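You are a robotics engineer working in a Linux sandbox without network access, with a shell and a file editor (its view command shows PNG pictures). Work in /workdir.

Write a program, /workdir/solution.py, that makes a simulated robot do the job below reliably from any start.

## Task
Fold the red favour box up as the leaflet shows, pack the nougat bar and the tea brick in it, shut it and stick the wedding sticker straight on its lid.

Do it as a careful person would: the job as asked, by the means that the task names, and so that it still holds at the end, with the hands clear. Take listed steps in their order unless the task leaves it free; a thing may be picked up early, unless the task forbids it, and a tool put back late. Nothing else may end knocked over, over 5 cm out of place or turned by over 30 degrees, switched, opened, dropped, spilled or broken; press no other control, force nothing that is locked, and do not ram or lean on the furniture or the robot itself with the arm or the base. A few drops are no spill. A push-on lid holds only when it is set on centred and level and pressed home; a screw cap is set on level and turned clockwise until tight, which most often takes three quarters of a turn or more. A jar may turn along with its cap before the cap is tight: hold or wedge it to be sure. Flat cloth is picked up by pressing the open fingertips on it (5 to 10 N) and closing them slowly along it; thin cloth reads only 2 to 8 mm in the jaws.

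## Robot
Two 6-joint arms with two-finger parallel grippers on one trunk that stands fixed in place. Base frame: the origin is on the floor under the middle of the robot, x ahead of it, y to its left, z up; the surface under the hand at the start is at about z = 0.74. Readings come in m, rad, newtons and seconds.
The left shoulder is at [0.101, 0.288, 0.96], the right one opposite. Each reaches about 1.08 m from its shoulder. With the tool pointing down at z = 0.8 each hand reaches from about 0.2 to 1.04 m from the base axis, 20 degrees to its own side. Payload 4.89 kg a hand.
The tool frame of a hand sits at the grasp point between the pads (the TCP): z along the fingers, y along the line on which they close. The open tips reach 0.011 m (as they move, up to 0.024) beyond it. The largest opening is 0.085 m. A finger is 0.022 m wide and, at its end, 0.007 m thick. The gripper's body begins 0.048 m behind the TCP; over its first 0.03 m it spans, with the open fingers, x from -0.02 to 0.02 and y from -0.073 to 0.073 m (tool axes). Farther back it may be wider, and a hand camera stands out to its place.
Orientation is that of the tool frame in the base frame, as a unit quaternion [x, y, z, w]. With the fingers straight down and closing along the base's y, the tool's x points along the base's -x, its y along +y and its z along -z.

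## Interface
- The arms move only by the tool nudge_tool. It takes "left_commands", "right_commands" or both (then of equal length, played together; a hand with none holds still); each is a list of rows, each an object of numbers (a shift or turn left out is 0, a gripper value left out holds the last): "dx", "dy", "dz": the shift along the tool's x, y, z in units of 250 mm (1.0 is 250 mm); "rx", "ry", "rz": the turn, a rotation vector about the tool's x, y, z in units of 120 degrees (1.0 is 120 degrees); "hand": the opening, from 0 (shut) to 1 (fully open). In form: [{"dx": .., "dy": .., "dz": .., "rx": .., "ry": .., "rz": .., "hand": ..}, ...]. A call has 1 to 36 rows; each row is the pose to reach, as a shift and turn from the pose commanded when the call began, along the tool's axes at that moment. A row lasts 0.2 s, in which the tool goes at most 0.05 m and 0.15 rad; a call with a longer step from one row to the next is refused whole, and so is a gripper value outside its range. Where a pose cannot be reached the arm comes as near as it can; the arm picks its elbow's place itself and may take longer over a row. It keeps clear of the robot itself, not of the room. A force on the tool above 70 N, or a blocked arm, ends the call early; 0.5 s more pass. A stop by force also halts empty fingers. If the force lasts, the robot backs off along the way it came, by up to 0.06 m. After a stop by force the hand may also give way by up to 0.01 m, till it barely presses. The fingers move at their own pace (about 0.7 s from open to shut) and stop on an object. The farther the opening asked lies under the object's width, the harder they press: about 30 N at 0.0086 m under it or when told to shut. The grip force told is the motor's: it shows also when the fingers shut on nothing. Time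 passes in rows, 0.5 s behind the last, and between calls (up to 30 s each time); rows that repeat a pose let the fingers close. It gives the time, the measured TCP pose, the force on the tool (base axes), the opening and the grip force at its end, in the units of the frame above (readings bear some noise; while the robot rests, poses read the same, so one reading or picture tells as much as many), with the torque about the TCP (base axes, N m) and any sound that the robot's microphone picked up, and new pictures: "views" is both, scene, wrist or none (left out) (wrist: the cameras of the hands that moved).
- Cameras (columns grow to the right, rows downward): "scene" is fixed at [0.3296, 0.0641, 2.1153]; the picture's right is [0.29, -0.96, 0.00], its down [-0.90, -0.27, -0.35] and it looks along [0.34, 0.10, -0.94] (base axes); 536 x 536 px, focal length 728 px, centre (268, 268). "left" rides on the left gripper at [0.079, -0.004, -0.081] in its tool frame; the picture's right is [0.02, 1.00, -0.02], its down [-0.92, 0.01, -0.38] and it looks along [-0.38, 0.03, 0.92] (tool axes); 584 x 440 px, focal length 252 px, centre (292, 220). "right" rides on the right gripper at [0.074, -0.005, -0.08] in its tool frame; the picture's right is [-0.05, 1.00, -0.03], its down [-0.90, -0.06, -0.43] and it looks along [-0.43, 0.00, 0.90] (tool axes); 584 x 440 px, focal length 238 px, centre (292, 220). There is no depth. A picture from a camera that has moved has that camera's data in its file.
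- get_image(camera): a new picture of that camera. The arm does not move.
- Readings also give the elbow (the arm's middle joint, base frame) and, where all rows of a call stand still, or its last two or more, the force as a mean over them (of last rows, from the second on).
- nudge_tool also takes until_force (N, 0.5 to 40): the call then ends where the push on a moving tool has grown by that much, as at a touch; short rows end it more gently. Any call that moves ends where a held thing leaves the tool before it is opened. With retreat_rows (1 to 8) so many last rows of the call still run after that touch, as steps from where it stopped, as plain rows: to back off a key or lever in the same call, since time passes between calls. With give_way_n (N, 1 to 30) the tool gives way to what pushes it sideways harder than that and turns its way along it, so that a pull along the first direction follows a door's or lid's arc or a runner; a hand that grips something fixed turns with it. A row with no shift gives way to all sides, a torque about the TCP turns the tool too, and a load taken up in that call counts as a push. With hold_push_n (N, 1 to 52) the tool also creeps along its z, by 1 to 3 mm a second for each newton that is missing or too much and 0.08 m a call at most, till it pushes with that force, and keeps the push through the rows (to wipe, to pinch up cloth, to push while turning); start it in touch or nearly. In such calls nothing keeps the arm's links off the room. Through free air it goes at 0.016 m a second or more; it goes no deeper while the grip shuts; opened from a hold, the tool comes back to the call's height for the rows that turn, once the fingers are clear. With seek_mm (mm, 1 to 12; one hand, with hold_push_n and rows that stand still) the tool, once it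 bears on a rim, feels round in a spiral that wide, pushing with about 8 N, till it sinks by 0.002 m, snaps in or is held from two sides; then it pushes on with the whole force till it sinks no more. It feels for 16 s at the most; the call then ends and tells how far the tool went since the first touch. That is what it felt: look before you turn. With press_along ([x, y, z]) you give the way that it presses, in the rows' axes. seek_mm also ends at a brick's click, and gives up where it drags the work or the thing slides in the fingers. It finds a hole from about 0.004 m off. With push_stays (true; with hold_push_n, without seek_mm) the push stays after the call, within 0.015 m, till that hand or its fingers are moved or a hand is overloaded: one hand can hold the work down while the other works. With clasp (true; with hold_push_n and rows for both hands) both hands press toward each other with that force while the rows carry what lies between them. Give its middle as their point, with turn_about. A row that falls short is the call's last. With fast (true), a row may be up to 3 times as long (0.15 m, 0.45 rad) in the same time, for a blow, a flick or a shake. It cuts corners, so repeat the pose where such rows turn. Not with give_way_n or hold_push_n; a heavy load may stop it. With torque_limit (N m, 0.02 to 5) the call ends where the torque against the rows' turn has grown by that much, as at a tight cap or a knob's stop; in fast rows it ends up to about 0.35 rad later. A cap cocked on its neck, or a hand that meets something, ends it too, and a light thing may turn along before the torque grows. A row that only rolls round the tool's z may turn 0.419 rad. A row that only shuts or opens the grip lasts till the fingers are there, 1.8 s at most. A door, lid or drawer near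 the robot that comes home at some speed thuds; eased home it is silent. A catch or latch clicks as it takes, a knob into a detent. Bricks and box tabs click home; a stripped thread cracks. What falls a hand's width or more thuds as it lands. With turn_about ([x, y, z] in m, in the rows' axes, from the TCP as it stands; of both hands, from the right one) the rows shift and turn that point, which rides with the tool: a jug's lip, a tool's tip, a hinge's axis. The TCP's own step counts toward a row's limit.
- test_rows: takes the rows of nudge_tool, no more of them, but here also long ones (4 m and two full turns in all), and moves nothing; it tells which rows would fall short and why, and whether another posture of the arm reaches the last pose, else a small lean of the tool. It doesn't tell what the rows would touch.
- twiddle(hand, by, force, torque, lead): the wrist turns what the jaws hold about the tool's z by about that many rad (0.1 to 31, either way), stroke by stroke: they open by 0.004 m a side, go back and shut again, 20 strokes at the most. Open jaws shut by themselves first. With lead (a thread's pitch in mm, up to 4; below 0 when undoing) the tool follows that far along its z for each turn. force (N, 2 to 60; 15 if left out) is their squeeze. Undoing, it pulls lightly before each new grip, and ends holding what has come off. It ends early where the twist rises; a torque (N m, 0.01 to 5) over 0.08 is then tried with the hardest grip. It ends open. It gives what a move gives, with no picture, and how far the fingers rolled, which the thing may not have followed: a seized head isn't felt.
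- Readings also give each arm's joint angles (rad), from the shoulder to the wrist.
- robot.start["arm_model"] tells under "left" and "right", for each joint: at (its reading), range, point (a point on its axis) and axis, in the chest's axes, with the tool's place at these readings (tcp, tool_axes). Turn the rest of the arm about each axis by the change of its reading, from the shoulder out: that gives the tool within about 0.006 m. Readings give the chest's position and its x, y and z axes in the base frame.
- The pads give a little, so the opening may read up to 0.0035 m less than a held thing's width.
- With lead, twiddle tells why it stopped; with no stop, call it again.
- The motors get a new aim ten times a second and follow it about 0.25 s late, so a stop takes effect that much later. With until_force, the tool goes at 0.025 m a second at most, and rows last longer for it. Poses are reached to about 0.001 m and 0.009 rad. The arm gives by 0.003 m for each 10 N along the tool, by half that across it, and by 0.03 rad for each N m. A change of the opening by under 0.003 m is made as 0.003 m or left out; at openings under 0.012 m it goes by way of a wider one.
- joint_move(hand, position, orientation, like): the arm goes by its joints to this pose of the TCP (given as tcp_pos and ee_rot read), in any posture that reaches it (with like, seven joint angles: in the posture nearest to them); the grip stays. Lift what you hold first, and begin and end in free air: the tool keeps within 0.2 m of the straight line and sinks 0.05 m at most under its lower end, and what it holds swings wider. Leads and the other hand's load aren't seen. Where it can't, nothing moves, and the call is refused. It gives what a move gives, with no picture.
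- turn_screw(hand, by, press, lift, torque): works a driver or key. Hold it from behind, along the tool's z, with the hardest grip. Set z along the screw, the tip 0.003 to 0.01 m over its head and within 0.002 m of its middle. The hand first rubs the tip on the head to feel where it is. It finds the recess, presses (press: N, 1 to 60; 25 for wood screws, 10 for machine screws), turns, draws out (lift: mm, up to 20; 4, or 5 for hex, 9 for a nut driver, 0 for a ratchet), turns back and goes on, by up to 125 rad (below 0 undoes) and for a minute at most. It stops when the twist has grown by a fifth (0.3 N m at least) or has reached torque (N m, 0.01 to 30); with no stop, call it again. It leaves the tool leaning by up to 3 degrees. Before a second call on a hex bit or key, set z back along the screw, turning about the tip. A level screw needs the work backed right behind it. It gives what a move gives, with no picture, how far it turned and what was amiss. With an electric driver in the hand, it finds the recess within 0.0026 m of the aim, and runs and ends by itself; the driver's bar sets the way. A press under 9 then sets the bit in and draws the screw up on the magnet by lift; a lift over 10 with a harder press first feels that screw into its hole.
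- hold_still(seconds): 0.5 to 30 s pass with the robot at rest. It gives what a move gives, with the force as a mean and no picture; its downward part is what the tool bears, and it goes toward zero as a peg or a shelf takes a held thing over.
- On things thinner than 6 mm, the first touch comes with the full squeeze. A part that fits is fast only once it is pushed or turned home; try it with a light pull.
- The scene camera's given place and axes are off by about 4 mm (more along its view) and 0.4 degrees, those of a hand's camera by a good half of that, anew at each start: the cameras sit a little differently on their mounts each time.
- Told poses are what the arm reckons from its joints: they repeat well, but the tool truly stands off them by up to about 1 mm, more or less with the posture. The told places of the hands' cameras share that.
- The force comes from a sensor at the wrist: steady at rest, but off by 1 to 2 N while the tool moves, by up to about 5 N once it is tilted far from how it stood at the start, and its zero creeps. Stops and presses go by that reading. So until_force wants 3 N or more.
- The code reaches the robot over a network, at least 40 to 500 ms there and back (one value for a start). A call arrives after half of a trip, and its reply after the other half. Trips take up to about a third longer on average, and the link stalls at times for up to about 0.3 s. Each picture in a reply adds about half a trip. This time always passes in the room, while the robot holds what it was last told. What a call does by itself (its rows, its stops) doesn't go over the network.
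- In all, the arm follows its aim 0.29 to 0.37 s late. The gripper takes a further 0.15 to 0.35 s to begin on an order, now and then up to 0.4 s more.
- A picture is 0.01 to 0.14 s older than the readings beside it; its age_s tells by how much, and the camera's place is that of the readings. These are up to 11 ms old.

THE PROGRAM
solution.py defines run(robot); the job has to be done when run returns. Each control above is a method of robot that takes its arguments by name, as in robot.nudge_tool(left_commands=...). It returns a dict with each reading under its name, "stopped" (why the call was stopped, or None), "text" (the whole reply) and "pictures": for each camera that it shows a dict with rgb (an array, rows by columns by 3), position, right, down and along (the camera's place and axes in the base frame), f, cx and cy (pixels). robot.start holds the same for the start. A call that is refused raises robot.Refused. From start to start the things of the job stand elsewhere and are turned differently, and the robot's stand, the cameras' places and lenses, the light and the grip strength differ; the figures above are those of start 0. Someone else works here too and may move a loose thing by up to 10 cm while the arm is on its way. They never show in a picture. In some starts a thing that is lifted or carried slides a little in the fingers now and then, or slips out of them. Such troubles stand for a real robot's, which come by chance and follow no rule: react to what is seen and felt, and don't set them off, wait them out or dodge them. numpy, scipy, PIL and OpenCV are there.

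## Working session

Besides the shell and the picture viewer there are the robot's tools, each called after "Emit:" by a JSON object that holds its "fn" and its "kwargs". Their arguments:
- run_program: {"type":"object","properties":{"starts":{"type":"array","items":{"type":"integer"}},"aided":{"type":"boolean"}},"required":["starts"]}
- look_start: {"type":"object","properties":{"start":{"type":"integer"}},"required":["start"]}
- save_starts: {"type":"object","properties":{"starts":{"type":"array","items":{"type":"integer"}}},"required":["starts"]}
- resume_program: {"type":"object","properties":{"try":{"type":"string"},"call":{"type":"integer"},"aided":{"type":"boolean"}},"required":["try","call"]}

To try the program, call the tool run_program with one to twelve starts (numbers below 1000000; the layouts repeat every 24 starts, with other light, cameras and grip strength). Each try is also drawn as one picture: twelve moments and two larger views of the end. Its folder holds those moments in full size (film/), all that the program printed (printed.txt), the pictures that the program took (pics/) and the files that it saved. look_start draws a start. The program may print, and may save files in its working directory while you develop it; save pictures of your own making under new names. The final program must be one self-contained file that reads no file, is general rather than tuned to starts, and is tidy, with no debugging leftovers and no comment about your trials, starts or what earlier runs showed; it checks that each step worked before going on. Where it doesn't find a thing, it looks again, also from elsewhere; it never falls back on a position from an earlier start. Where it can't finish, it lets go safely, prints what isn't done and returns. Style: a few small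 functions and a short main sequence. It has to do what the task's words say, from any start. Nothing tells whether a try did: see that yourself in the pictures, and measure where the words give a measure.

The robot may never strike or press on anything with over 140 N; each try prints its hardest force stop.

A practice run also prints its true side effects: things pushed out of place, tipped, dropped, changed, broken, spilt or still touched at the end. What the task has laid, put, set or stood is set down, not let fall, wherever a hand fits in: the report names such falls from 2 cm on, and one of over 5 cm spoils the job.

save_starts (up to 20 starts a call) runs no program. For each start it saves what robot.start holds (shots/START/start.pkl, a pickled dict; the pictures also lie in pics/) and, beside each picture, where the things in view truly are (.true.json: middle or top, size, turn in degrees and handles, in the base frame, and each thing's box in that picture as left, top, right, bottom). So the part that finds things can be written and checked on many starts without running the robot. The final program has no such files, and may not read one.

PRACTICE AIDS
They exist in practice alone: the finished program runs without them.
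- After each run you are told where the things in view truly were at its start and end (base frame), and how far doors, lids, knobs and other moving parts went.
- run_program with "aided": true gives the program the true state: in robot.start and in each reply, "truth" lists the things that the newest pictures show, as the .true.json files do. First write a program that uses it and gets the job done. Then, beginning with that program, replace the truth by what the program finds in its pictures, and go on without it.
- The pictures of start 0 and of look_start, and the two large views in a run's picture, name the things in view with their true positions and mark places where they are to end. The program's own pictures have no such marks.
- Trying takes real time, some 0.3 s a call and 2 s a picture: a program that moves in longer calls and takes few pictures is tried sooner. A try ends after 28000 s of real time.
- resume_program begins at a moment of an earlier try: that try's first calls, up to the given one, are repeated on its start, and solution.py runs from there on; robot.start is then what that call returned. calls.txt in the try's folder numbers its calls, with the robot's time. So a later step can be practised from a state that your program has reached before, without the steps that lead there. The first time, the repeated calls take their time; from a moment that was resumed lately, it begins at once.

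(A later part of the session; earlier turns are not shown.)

```bash
cd /workdir; cat src/d_fold.py
```

```text
def bear_on(hand, frame, place, axes, gap, force):
    """Comes down on this place and keeps pressing on it."""
    hand.move(frame, (place + 30 * Z, axes, gap), (place + 15 * Z,))
    check(hand.touch(frame, -25 * Z, 4), 'the card is not under the hand')
    hand.press(force)


def let_go(hand, frame, height):
    hand.shift(frame, 20 * Z, step=10)
    hand.shift(frame, (height - hand.tip(frame)[2]) * Z)


def hold_side_flap(job, side, spin):
    box, hand = job.box, job.hand[side]
    place, axes = np.array([0, side * (box.L / 2 + box.H + 28), CARD]), tool(spin, 0, side * 6)
    hand.move(box, (place + [-10, 0, 107], axes, 55))
    bear_on(hand, box, place, axes, 55, 45)


def hold_floor(job, side):
    box, hand = job.box, job.hand[side]
    place, axes = np.array([35 - box.W / 2, side * (box.L / 2 - 72), CARD]), tool(0, -8, side * 8)
    hand.move(box, ((-40, side * 120, 100), axes, 0), ((-32, place[1], 100),))
    bear_on(hand, box, place, axes, 0, 45)


def grip_side(job, side):
    box, hand = job.box, job.hand[side]
    place = np.array([32 - box.W / 2, side * (box.L / 2 - 3.5), box.H - 18])
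    hand.move(box, (place + 50 * Z, tool(0, -25), 34))
    hand.move(box, (place,), (None, None, 0), *[STILL] * 5, step=12)
    check(6 < hand.width < 13, 'the side wall is not between the fingers')


def hold_rim(job, side, force=40):
    """Bears on the outer edge of a side wall, clear of the lid and of what goes into the box."""
    box, hand = job.box, job.hand[side]
    place = np.array([-14, side * (box.L / 2 + 5), box.H])
    hand.move(box, (place + [0, side * 30, 60], tool(-90 * side, 0, side * 25), 44), (place + 12 * Z,))
    check(hand.touch(box, -20 * Z), 'the rim is not under the hand')
    hand.press(force, box.axes @ [0, -side * .2, 0])


def stand_by(job, side):
    """The open hand waits over its end of the box, from where its camera sees the walls."""
    job.hand[side].move(job.box, ((-20, side * (job.box.L / 2 + 45), 125), tool(0, -10, side * 10), 85))


def leave_box(job, side):
    box, hand = job.box, job.hand[side]
    if 2 < hand.width < 14:
        hand.grip(26)
    let_go(hand, box, box.H + 40)
    hand.move(box, ((-30, side * (box.L / 2 + 65), 120),))
    stand_by(job, side)


def change_hands(job, side):
    leave_box(job, -side)
    job.look()
    grip_side(job, side)


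def nearer_hand(job):
    return max(SIDES, key=lambda side: job.hand[side].slack(job.box, 130 * X, tool()) + 20 * side)


def pinch(hand, box, *way):
    hand.move(box, *way, (None, None, 0), *[STILL] * 6, step=10)
    check(.8 < hand.width < 6, 'the card is not between the fingers')


def front_wall_inset(job):
    """How far the middle part of the front wall's edge lies within the table."""
    box = job.box
    return job.edge.local(box.world([(-box.W / 2 - box.H, y, 0) for y in (-35, 35)]))[:, 0].max()


def draw_to_edge(job, side):
    """Drags the blank until its front wall overhangs the table, and keeps it down."""
    box, hand = job.box, job.hand[side]
    place = np.array([box.W / 2 - 37, side * 25, CARD])
    for _ in range(4):
        bear_on(hand, box, place, tool(-90 * side, 0, side * 35), 50, 12)
        hand.push(job.edge, -Z, 12, (hand.tip(job.edge) - max(front_wall_inset(job) + 20, 0) * X,), step=5, push_stays=True)
        hand.press(40)
        job.look()
        if np.linalg.norm(hand.tip(box) - place) < 12 and front_wall_inset(job) < -12:
            return
        let_go(hand, box, 50)
    raise Trouble('the blank does not slide')


def take_front_wall(job, side):
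    """Lifts the front wall from below, where it overhangs the table, and takes hold of it."""
    box, hand = job.box, job.hand[side]
    crease = np.array([-box.W / 2, side * 26, 0])

    def under_edge(angle, off=0):
        axes = tool(0, np.interp(angle, [20, 55], [-22, 0]))
        return crease + box.H * (Z * sin(angle) - X * cos(angle)) + axes @ [11 + off, 0, 12], axes, 0

    draw_to_edge(job, -side)
    for _ in range(5):
        hand.move(box, (crease + [-box.H - 25, side * 40, 90], tool(0, -22), 0), (under_edge(0, 12)[0] + 34 * Z,))
        if hand.move(box, under_edge(0, 12), step=5, until_force=8):
            hand.shift(box, [-60, 0, 60])
            job.edge.origin = job.edge.world(-15 * X)
            let_go(job.hand[-side], box, 30)
            draw_to_edge(job, -side)
            continue
        hand.move(box, *map(under_edge, span(0, 85, 5)), *[STILL] * 10, step=6)
        hand.move(box, (crease + [-box.H - 15, 0, box.H],), (crease + [-38, 0, box.H + 15], tool(-90 * side, 0, side * 15), 60))
        if job.angle(('wall', FRONT), 45, 0) > 25:
            return pinch(hand, box, (crease + [-35, 0, 22],), (crease + [-20, 0, 24],), (crease + (box.H - 22) * Z,))
    raise Trouble('the front wall does not come up')


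def reach_lacking(job, spot, first):
    """By how much the farthest moves of the folding would fall short with the blank at this spot."""
    L, W, H = job.box.L, job.box.W, job.box.H
    poses = [(-first, (W / 2 + H + 38, -first * 70, 80), tool(0, 0, -first * 35)),
             (first, (W / 2 + .8 * (H + W) + 20, first * (L / 2 + 15), 125), tool(0, -15, first * 42)),
             (first, (.85 * W, first * 26, W + H - 25), tool(0, 0, first * 15)), (LEFT, (-20, 0, 90), tool(0, 10))]
    poses += [(side, (W / 2 + 32, side * (L / 2 + 65), 70), tool(0, 0, side * 52)) for side in SIDES]
    return sum(2 * max(15 - job.hand[side].slack(spot, tip, axes), 0) for side, tip, axes in poses)


def crowding(spot, things, areas):
    """How far the things come into these areas (near x, far x, half width) about the spot."""
    x, y, _ = spot.local([thing.outline() for thing in things]).T
    depths = [np.minimum(np.minimum(x - near, far - x), wide - abs(y)) for near, far, wide in areas]
    return np.maximum(np.max(depths, axis=(0, 1)), 0).sum()


def best_spot(job):
    """Where the blank lies well on the table, in reach of both hands and clear of the other things."""
    box, edge, (L, W, H) = job.box, job.edge, (job.box.L, job.box.W, job.box.H)
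    sticker, bars = job.sticker(), job.loose_bars(2)
    feeder = Block(sticker.world(40 * X), sticker.yaw, np.add(FEEDER, 10 * X))
    blank = [(-W / 2, W / 2, L / 2 + 2 * H + 8), (-W / 2 - 20, 1.5 * W + H - 20, L / 2 + 47), (0, 1.5 * W + 2 * H - 9, L / 2 - 16)]
    fingers = [(-25, 25, L / 2 + H + 105), (0, W / 2 + 60, L / 2 + 80)] + [(a - 10, b + 10, c + 10) for a, b, c in blank]
    hands = [(-70, 70, L / 2 + 2 * H + 80), (0, W / 2 + 110, L / 2 + 190), (0, W / 2 + H + 80, 200), (0, 2 * (W + H) - 40, L / 2 + 30)]
    corners = [(-W / 2 + back, side * y, 0) for side in SIDES for back, y in ((0, L / 2), (30, L / 2 + 2 * H))]
    depth, across, _ = edge.local(box.origin)
    start = edge.world([min(depth, depth - front_wall_inset(job) - 20), across, 0])

    def cost(spot):
        halfway = Frame((spot.origin + start) / 2, (spot.yaw + box.yaw) / 2)
        return (3 * max(32 - edge.local(spot.world(corners))[:, 0].min(), 0) + 4 * crowding(spot, [feeder], hands)
                + 3 * crowding(spot, bars, fingers) + crowding(halfway, [feeder, *bars], blank)
                + .03 * np.linalg.norm(spot.origin - start) + .05 * abs(spot.yaw - box.yaw))

    spots = [Frame(edge.world([x, across + y, 0]), edge.yaw + turn) for x in span(depth + 10, W / 2 + 28, 12)
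             for y in span(-240, 240, 15) for turn in span(-24, 24, 3)]
    best = (np.inf,)
    for least, spot in sorted(zip(map(cost, spots), spots), key=lambda entry: entry[0]):
        if least >= best[0]:
            break
        for first in SIDES:
            best = min(best, (least + reach_lacking(job, spot, first), spot, first), key=lambda entry: entry[0])
    return best[1:]


def slide_blank(job, side, spot):
    """Draws the blank to the spot by its front wall."""
    box, hand, other = job.box, job.hand[side], job.hand[-side]
    let_go(other, box, 30)
    other.move(box, ((40, -side * 70, 70), None, 0))
    other.move(spot, ((0, -side * 240, 130), tool(0, -10, -side * 20)))
    tip, axes = hand.tip(box), hand.axes(box)
    hand.shift(box, 3 * Z)
    hand.move(spot, (tip + 3 * Z, axes), (tip,), step=10, turn=2.5)
    box.origin, box.yaw = spot.origin, spot.yaw
    box.folds['wall', FRONT] = 90
    job.look(('wall', FRONT))


def break_back_crease(job, side):
    """Swings the floor up by the front wall while the lid is held down, and lays it back."""
    box, hand, other = job.box, job.hand[side], job.hand[-side]
    centre, x = hand.tip(box) + box.W * X, box.W / 2 + box.H + 38

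    def swing(first, last):
        hand.move(box, *[(centre + box.W * (Z * sin(angle) - X * cos(angle)),) for angle in span(first, last, 5)])

    other.move(box, ((x - 50, -side * 90, 110), tool(0, -10, -side * 30), 0), ((x, -side * 60, 80), tool(-90 * side, -5, -side * 35)))
    bear_on(other, box, np.array([x, -side * 60, CARD]), tool(-90 * side, 0, -side * 35), 0, 30)
    swing(0, 110)
    hand.wait(5)
    swing(110, 65)
    let_go(other, box, 40)
    other.move(box, ((x, -side * 110, 95),), ((x - 40, -side * 190, 130),))
    swing(65, 0)


def wall_point(box, end, angle, y, radius=None):
    """Where the shut fingertips are when they bear on the outside of a long wall."""
    radius = radius or box.H - 11
    return np.array([end * (box.W / 2 + 11 + radius * cos(angle) + 1.5 * sin(angle)), y,
                     CARD + radius * sin(angle) - 1.5 * cos(angle)])


def overfold_wall(job, hand, end, way, outlook):
    """Presses a long wall far past upright, and farther if it springs back too much."""
    box, angle = job.box, 149
    for _ in range(3):
        arc = [(wall_point(box, end, a, hand.side * 35),) for a in span(133, angle, 3)]
        hand.move(box, *way, *arc, step=12)
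        for _ in range(5):
            miss = hand.tip(box)[2] - arc[-1][0][2] if hand.force(box)[2] < 45 else 0
            hand.move(box, (hand.tip(box) - .9 * miss * Z,), *[STILL] * 4)
        hand.move(box, *way[::-1], *outlook, step=15)
        rest = job.angle(('wall', end), 85, 50)
        if rest > 80 or angle == 162:
            break
        angle = min(angle + 85 - rest, 162)
        hand.move(box, *outlook[::-1])
    check(75 < rest < 100, 'a long wall does not stay upright')


def raise_back_wall(job, side):
    box, hand = job.box, job.hand[side]
    edge, radius = side * (box.L / 2 - 16), box.H + box.W + 5

    def under_lid(angle, short=0):
        lean = np.interp(angle, [40, 90], [-15, 0])
        axes = tool(0, lean, side * np.interp(angle, [50, 90], [42, 55]))
        place = box.W / 2 * X + radius * (X * cos(angle) + Z * sin(angle)) + rot(Y, lean) @ [11, edge, -15]
        return place + axes[:, 2] * (25 - short), axes, 0

    check(job.angle(('wall', BACK), 55, 20) > 38, 'the back wall does not come up')
    hand.move(box, under_lid(35, 70), *map(under_lid, span(35, 108, 5)), (wall_point(box, BACK, 108, edge, 140),))
    way = [(wall_point(box, BACK, angle, edge), tool(0, 0, side * 55)) for angle in (65, 108, 120, 133)]
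    overfold_wall(job, hand, BACK, [*way[1:], (wall_point(box, BACK, 133, side * 35), tool(0, 0, side * 25))], way[:1])
    behind = box.W / 2 + 55
    hand.move(box, ((behind, edge, 70),), ((behind, edge + side * 30, 90),), ((behind - 5, side * 180, 110),), step=15)


def raise_front_wall(job, side):
    box, hand = job.box, job.hand[side]
    before = -box.W / 2 - 75
    way = [(wall_point(box, FRONT, angle, side * 35),) for angle in span(50, 133, 12)]
    hand.move(box, ((-40, side * 190, 100), tool(0, -10, side * 15)), ((before, side * 35, 90),),
              ((before, side * 35, 15), tool(0, 0, side * 10)), way[0])
    overfold_wall(job, hand, FRONT, way, [(way[0][0] + 55 * Z,), ((-25, side * 70, 115), tool(0, -10, side * 10))])


def fold_long_walls(job, side, spot):
    """One hand folds, the other keeps the blank down; that one is left on its side flap."""
    box, hand = job.box, job.hand[side]
    take_front_wall(job, side)
    slide_blank(job, side, spot)
    break_back_crease(job, side)
    job.hand[-side].move(box, ((0, -side * (box.L / 2 + box.H + 28), 110), tool(0, 0, -side * 10)))
    hold_side_flap(job, -side, 90 * side)
    hand.grip(70)
    box.folds['wall', FRONT] = 50
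    hand.move(box, (hand.tip(box) + [-20, 0, 50],), ((0, side * 190, 150), tool(0, -10, side * 45), 0))
    raise_back_wall(job, side)
    raise_front_wall(job, side)


def turn_front_ear(job, side):
    """Takes the ear between the fingers and turns it in about its crease."""
    box, hand = job.box, job.hand[side]

    def at(angle, gap=4.5, lift=0):
        turn = rot(Y, box.folds['wall', FRONT] - 91) @ rot(Z, -side * angle)
        crease = np.array([-box.W / 2, side * (box.L / 2 - 3.5), lift])
        return crease + turn @ [0, side * (.45 * box.W - 13), box.H - 27], turn @ tool(90 * side), gap

    now = box.folds['ear', FRONT, side]
    hand.move(box, at(now, 44, 55), at(now, 44), at(now), *[STILL] * 4, *map(at, span(now, 140, 8)), *[STILL] * 15)
    hand.move(box, *map(at, span(140, 82, 8)), at(82, 16), STILL, STILL, at(82, 16, 60))


def sweep_back_ear(job, side):
    """The shut fingers pass under the lid's wing, come behind the ear and sweep it round."""
    box, hand = job.box, job.hand[side]
    behind = 24 + box.H * cos(min(box.folds['wall', BACK], 90)) / 2 - .45 * box.W * sin(min(box.folds['ear', BACK, side], -10))
    way = [((box.W / 2 + x, side * (box.L / 2 - 3.5 + y), z), tool(0, lean_x, side * lean_y), 0)
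           for x, y, z, lean_x, lean_y in [
               (-30, 72, 75, 0, 48), (behind, 62, 42, 0, 48), (behind, 26, 15, 0, 50), (0, 28, 15, -3, 50),
               (-20, 26, 16, -10, 49), (-34, 16, 20, -16, 42), (-38, 4, 22, -20, 30), (-38, -12, 20, -20, 25),
               (-34, -23, 15, -21, 20), (-28, -30, 11, -23, 15)]]
    hand.move(box, ((-50, side * (box.L / 2 + 40), 110), tool(0, -5, side * 25), 0), *way[:3])
    hand.move(box, *way[3:], *[STILL] * 20, step=6)
    hand.move(box, *way[-2:4:-1], ((0, side * (box.L / 2 + 40), 50),), step=15)


def fold_ears(job, side):
    stand_by(job, side)
    job.box.folds.update({('ear', end, side): -12 for end in ENDS})
    for end, fold in ((FRONT, turn_front_ear), (BACK, sweep_back_ear)):
        job.angle(('ear', end, side), -12, -50)
        for _ in range(3):
            fold(job, side)
            stand_by(job, side)
            if job.angle(('ear', end, side), 85, -50) > 60:
                break
        check(job.box.folds['ear', end, side] > 45, 'an ear does not stay folded in')


def lift_flap(box, hand, crease, outward, length, axes, force):
    """The shut fingers bear on the flap's cut edge and carry it up round its crease."""
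    def ray(angle):
        return outward * cos(angle) + Z * sin(angle)

    edge = crease + outward * (length + 11)
    hand.move(box, (edge - 20 * outward + 45 * Z, axes, 0), (edge - 20 * outward + 12 * Z,))
    hand.touch(box, -11 * Z)
    level = np.clip(hand.tip(box)[2] - 2.3, 0, 2) * Z
    hand.move(box, (edge - 20 * outward + 7 * Z,), (edge + 6 * outward + 7 * Z,), (edge + 6 * outward + level,), step=7)
    hand.move(box, (edge + 5 * outward + level,))
    hand.touch(box, -18 * outward, 3.5)
    hand.touch(box, -5 * Z, 6)
    hand.push(box, -ray(10), force, *[STILL] * 8, push_stays=True)
    centre = hand.tip(box) - length * outward
    for first, last, step in ((0, 12, 1.5), (12, 32, 3), (32, 54, 4), (54, 74, 4)):
        arc = [(centre + length * ray(angle),) for angle in span(first, last, step)[1:]]
        hand.push(box, -ray((first + last) / 2), force, *arc, push_stays=True)
        if np.linalg.norm(hand.tip(box) - centre) < length - 22:
            break
    hand.wait(2)
    hand.shift(box, 20 * Z + 3 * outward)


def raise_outer_wall(job, side):
    """Lifts the end of the side flap, takes hold of it and pulls the outer wall upright."""
    box, hand, out = job.box, job.hand[side], side * Y
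    crease = out * (box.L / 2 + box.H + 3.4)
    for force in (15, 18, 21, 21):
        hand.move(box, (crease + 40 * out + 110 * Z, tool(-90 * side), 0))
        lift_flap(box, hand, crease, out, box.H + 1, tool(-90 * side), force)
        hand.move(box, (crease + 44 * out + (box.H + 15) * Z, tool(), 70))
        if job.angle(('inner', side), 35, 0) > 20:
            break
    else:
        raise Trouble('a side flap does not come up')
    pinch(hand, box, (crease + 44 * out + 16 * Z, tool(0, 0, side * 20)), (crease + 26 * out + 20 * Z,),
          (crease + 3 * out + (box.H - 20) * Z, tool(0, -6)))
    centre = hand.tip(box) - box.H * out
    hand.move(box, *[(centre + box.H * (out * cos(angle) + Z * sin(angle)),) for angle in span(0, 86, 5)], *[STILL] * 15)
    hand.grip(50)
    hand.shift(box, 40 * Z + 20 * out)
    box.folds.update({('outer', side): 48, ('rim', side): 2, ('inner', side): 34})


def crease_rim(job, side):
    """Tips the inner wall over into the box and presses the rim between the two walls flat."""
    box, hand = job.box, job.hand[side]

    def at(out, up):
        return (-6, side * (box.L / 2 + out + 11), box.H + up), tool(-90 * side, -12), 0

    hand.move(box, at(95, 70), at(95, 10))
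    hand.move(box, at(50, 0), at(20, 16), at(-4, 22), at(-14, 14), step=10)
    hand.push(box, -Z, 35, *[STILL] * 5, push_stays=True)
    hand.push(box, -Z, 35, (hand.tip(box) - side * 7 * Y,), *[STILL] * 20, step=1.5, push_stays=True)
    job.rep('pressed', 's' + hand.name[0], [side])
    hand.move(box, at(-15, 10), at(0, 20), at(60, 20), step=10)


def roll_inner_wall(job, side):
    """Straddles both walls of the side and shuts them on the ears."""
    box, hand, high = job.box, job.hand[side], job.box.H - 14

    def at(angle, radius, lean, gap, short=0):
        axes = tool(0, -7, side * lean)
        outside = np.array([3, side * (box.L / 2 + radius * cos(angle) + 2), 1.5 + radius * sin(angle)])
        return outside - side * axes[:, 1] * max(gap, 11) / 2 - short * axes[:, 2], axes, gap

    hand.move(box, at(42, high, 45, 55, 50), STILL)
    hand.move(box, at(45, high, 45, 55), at(60, high, 45, 55), at(75, high, 38, 54), at(89, high, 25, 52),
              at(90, high - 3, 0, 52), at(90, high - 16, 0, 48), at(90, 22, 0, 36), STILL, step=5, turn=4)
    for wide in (30, 20, 20, 20):
        hand.move(box, at(90, 14.5, 0, wide), STILL, STILL, STILL, step=3)
        hand.move(box, at(90, 15.5, 0, 14), at(90, 16.5, 0, 10), at(90, 22.5, 0, 10), step=.5)
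        job.rep('shut', 's' + hand.name[0], [side])
        if hand.width < 11.5:
            return
    raise Trouble('an inner wall does not go down')


def press_tabs_home(job, side):
    """While the fingers keep the two walls together, the hand leans till its palm presses the rim down."""
    box, hand = job.box, job.hand[side]
    for gap in (10, 8.5, 11):
        hand.move(box, ((box.W / 2 - 26, hand.tip(box)[1] + .15 * hand.force(box)[1], box.H - 30), tool(0, -40), gap), step=3, turn=4)
        hand.push(box, -Z, 50, *[STILL] * 12, push_stays=True)
        job.rep('palm', 's' + hand.name[0], [side])
        if hand.clicks >= 2:
            break
    check(hand.clicks, 'the tabs of a side wall do not click home')
    hand.shift(box, 4 * Z)
    hand.grip(24)
    hand.push(box, -Z, 50, *[STILL] * 15)
    job.rep('open', 's' + hand.name[0], [side])
    hand.shift(box, 60 * Z - 30 * X)


def fold_side(job, side):
    box = job.box
    leave_box(job, side)
    hold_floor(job, -side)
    job.look()
    raise_outer_wall(job, side)
    let_go(job.hand[-side], box, 110)
    if ('outer', -side) in box.folds:
        grip_side(job, -side)
    else:
        hold_side_flap(job, -side, 90 * side)
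    job.look(('outer', side), ('inner', side))
    job.hand[side].clicks = 0
    crease_rim(job, side)
    roll_inner_wall(job, side)
    press_tabs_home(job, side)
    stand_by(job, side)
    box.folds.update({(flap, side): 90 for flap in ('outer', 'rim', 'inner')})
    box.folds.update({flap: 90 for end in ENDS for flap in (('wall', end), ('ear', end, side))})
    check(job.angle(('outer', side), 90, 50, 90) > 84, 'a side wall does not hold')


def sweep_wing(job, side, depth):
    """The shut fingers come behind the wing and sweep it round till it nearly lies on the lid."""
    box, hand = job.box, job.hand[side]
    way = [((box.W / 2 + x, side * (box.L / 2 - 10.4 + y), box.H + 2.5 + z), tool(0, lean_x, side * lean_y), 0)
           for x, y, z, lean_x, lean_y in [
               (-58, 85, 52, 0, 50), (30, 80, 50, 0, 50), (30, 32, 32, 0, 50), (0, 32, 32, -3, 50),
               (-24, 28, 32, -10, 48), (-38, 14, 34, -16, 44), (-40, 0, 36, -20, 40), (-38, -14, 36, -24, 35),
               (-30, -28, 36, -28, 25), (depth - 19, -36, 36, -30, 15)]]
    hand.move(box, *way[:3])
    hand.move(box, *way[3:], *[STILL] * 20, step=6)
    job.rep('held', 'slr', [side])
    hand.move(box, *way[-2:4:-1], ((0, side * (box.L / 2 + 40), box.H + 50),), step=15)


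def fold_wing(job, side):
    depth = -6
    for _ in range(3):
        sweep_wing(job, side, depth)
        stand_by(job, side)
        rest = job.angle(('wing', side), 90, -10)
        if rest > 87:
            return
        depth = min(depth + (91 - rest), 6)
    check(rest > 80, 'a wing of the lid does not stay folded')


def lid_point(box, lid, tuck, radius, off=0):
    """A point on the tuck flap, or off its outer face, at these angles of the lid and the flap."""
    def ray(angle):
        return Z * cos(angle) - X * sin(angle)

    return [box.W / 2, 0, box.H + 2.5] + (box.W - 3) * ray(lid) + radius * ray(lid + tuck) + off * ray(lid + tuck - 90)


def fold_tuck_flap(job, side):
    """Holds the tuck flap and bends it forward while the lid leans back, out of the way of the packing."""
    box, hand = job.box, job.hand[side]

    def at(part, gap=0, off=0):
        lid, tuck = -68 * part, 112 * part
        return lid_point(box, lid, tuck, box.H - 32 + off) + side * 20 * Y, tool(-90 * side, -lid - tuck, side * 20), gap

    hand.move(box, ((-20, side * 120, 280), at(0)[1], 70), at(0, 70, 45))
    pinch(hand, box, at(0, 70))
    hand.move(box, *map(at, span(0, 1, .05)), *[STILL] * 15)
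    hand.move(box, *map(at, span(1, .58, .07)), at(.58, 30), STILL, STILL, at(.58, 30, 50))
    box.folds.update({'lid': -35, 'tuck': 62})
    hand.move(box, ((-30, side * 150, 230), tool(0, -15, side * 10)))
    stand_by(job, side)
    job.look('lid', 'tuck')
    check(box.folds['tuck'] > 45, 'the tuck flap does not stay folded')


def fold_box(job):
    box, hands = job.box, job.hand
    spot, first = best_spot(job)
    fold_long_walls(job, first, spot)
    fold_ears(job, first)
    hold_side_flap(job, first, -90 * first)
    let_go(hands[-first], box, 110)
    fold_ears(job, -first)
    fold_side(job, first)
    fold_side(job, -first)
    fold_wing(job, -first)
    change_hands(job, -first)
    fold_wing(job, first)
    side = nearer_hand(job)
    if side != first:
        change_hands(job, first)
    fold_tuck_flap(job, side)
    leave_box(job, -side)


def tuck_lid_in(job, side):
    """Straddles the lid and its tuck flap, guides the flap in behind the front wall and presses the lid down."""
    box, hand = job.box, job.hand[side]

    def at(lid, tuck):
        radius = min(box.H - 24, (box.W - 3) * cos(lid) - 7)
        lean = np.interp(lid, [-30, 0, 20, 54, 64, 75], [15, 0, 0, 20, 20, 12])
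        front, across, normal = lid_point(box, lid, tuck, radius, 2.5), rot(Y, -lean) @ X, rot(Y, -lid) @ X
        gap = (lid_point(box, lid, 0, 0, 1.5) - front) @ normal / (across @ normal) if lid > 0 else radius + 2
        return front + across * gap / 2 + side * 25 * Y, tool(-90 * side, -lean), gap

    place, axes, gap = at(box.folds['lid'] - 4, box.folds['tuck'] - 17)
    hand.move(box, ((-30, side * 120, 260), axes, gap), (place + [-20, 0, 55],), (place + 30 * Z,), (place,))
    way = [(-20, 75), (0, 88), (20, 102), (32, 110), (44, 118)]
    hand.move(box, *[at(lid, tuck) for lid, tuck in way if lid > box.folds['lid'] - 4], at(50, 120), step=8)
    job.rep('above', 's' + hand.name[0], [side])
    if not hand.move(box, at(57, 120), at(63, 117), at(69, 111), at(75, 104), step=4, until_force=15):
        job.rep('in', 's' + hand.name[0], [side])
        hand.move(box, ((18 - box.W / 2, side * 25, box.H + 12), tool(-90 * side, 0, side * 5), 50), step=4, until_force=30)
        hand.touch(box, -14 * Z, 10)
        hand.push(box, -Z, 15, *[STILL] * 25)
        job.rep('closed', 's' + hand.name[0], [side])
    hand.shift(box, 85 * Z, step=10)


def shut_lid(job):
    box, side = job.box, nearer_hand(job)
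    for _ in range(3):
        job.look('lid', 'tuck')
        hold_rim(job, -side)
        tuck_lid_in(job, side)
        stand_by(job, side)
        leave_box(job, -side)
        box.folds['tuck'] = 80
        if job.angle('lid', 90, 35, 90) > 80:
            return box.folds.update(lid=90, tuck=90)
    raise Trouble('the lid does not stay shut')
```

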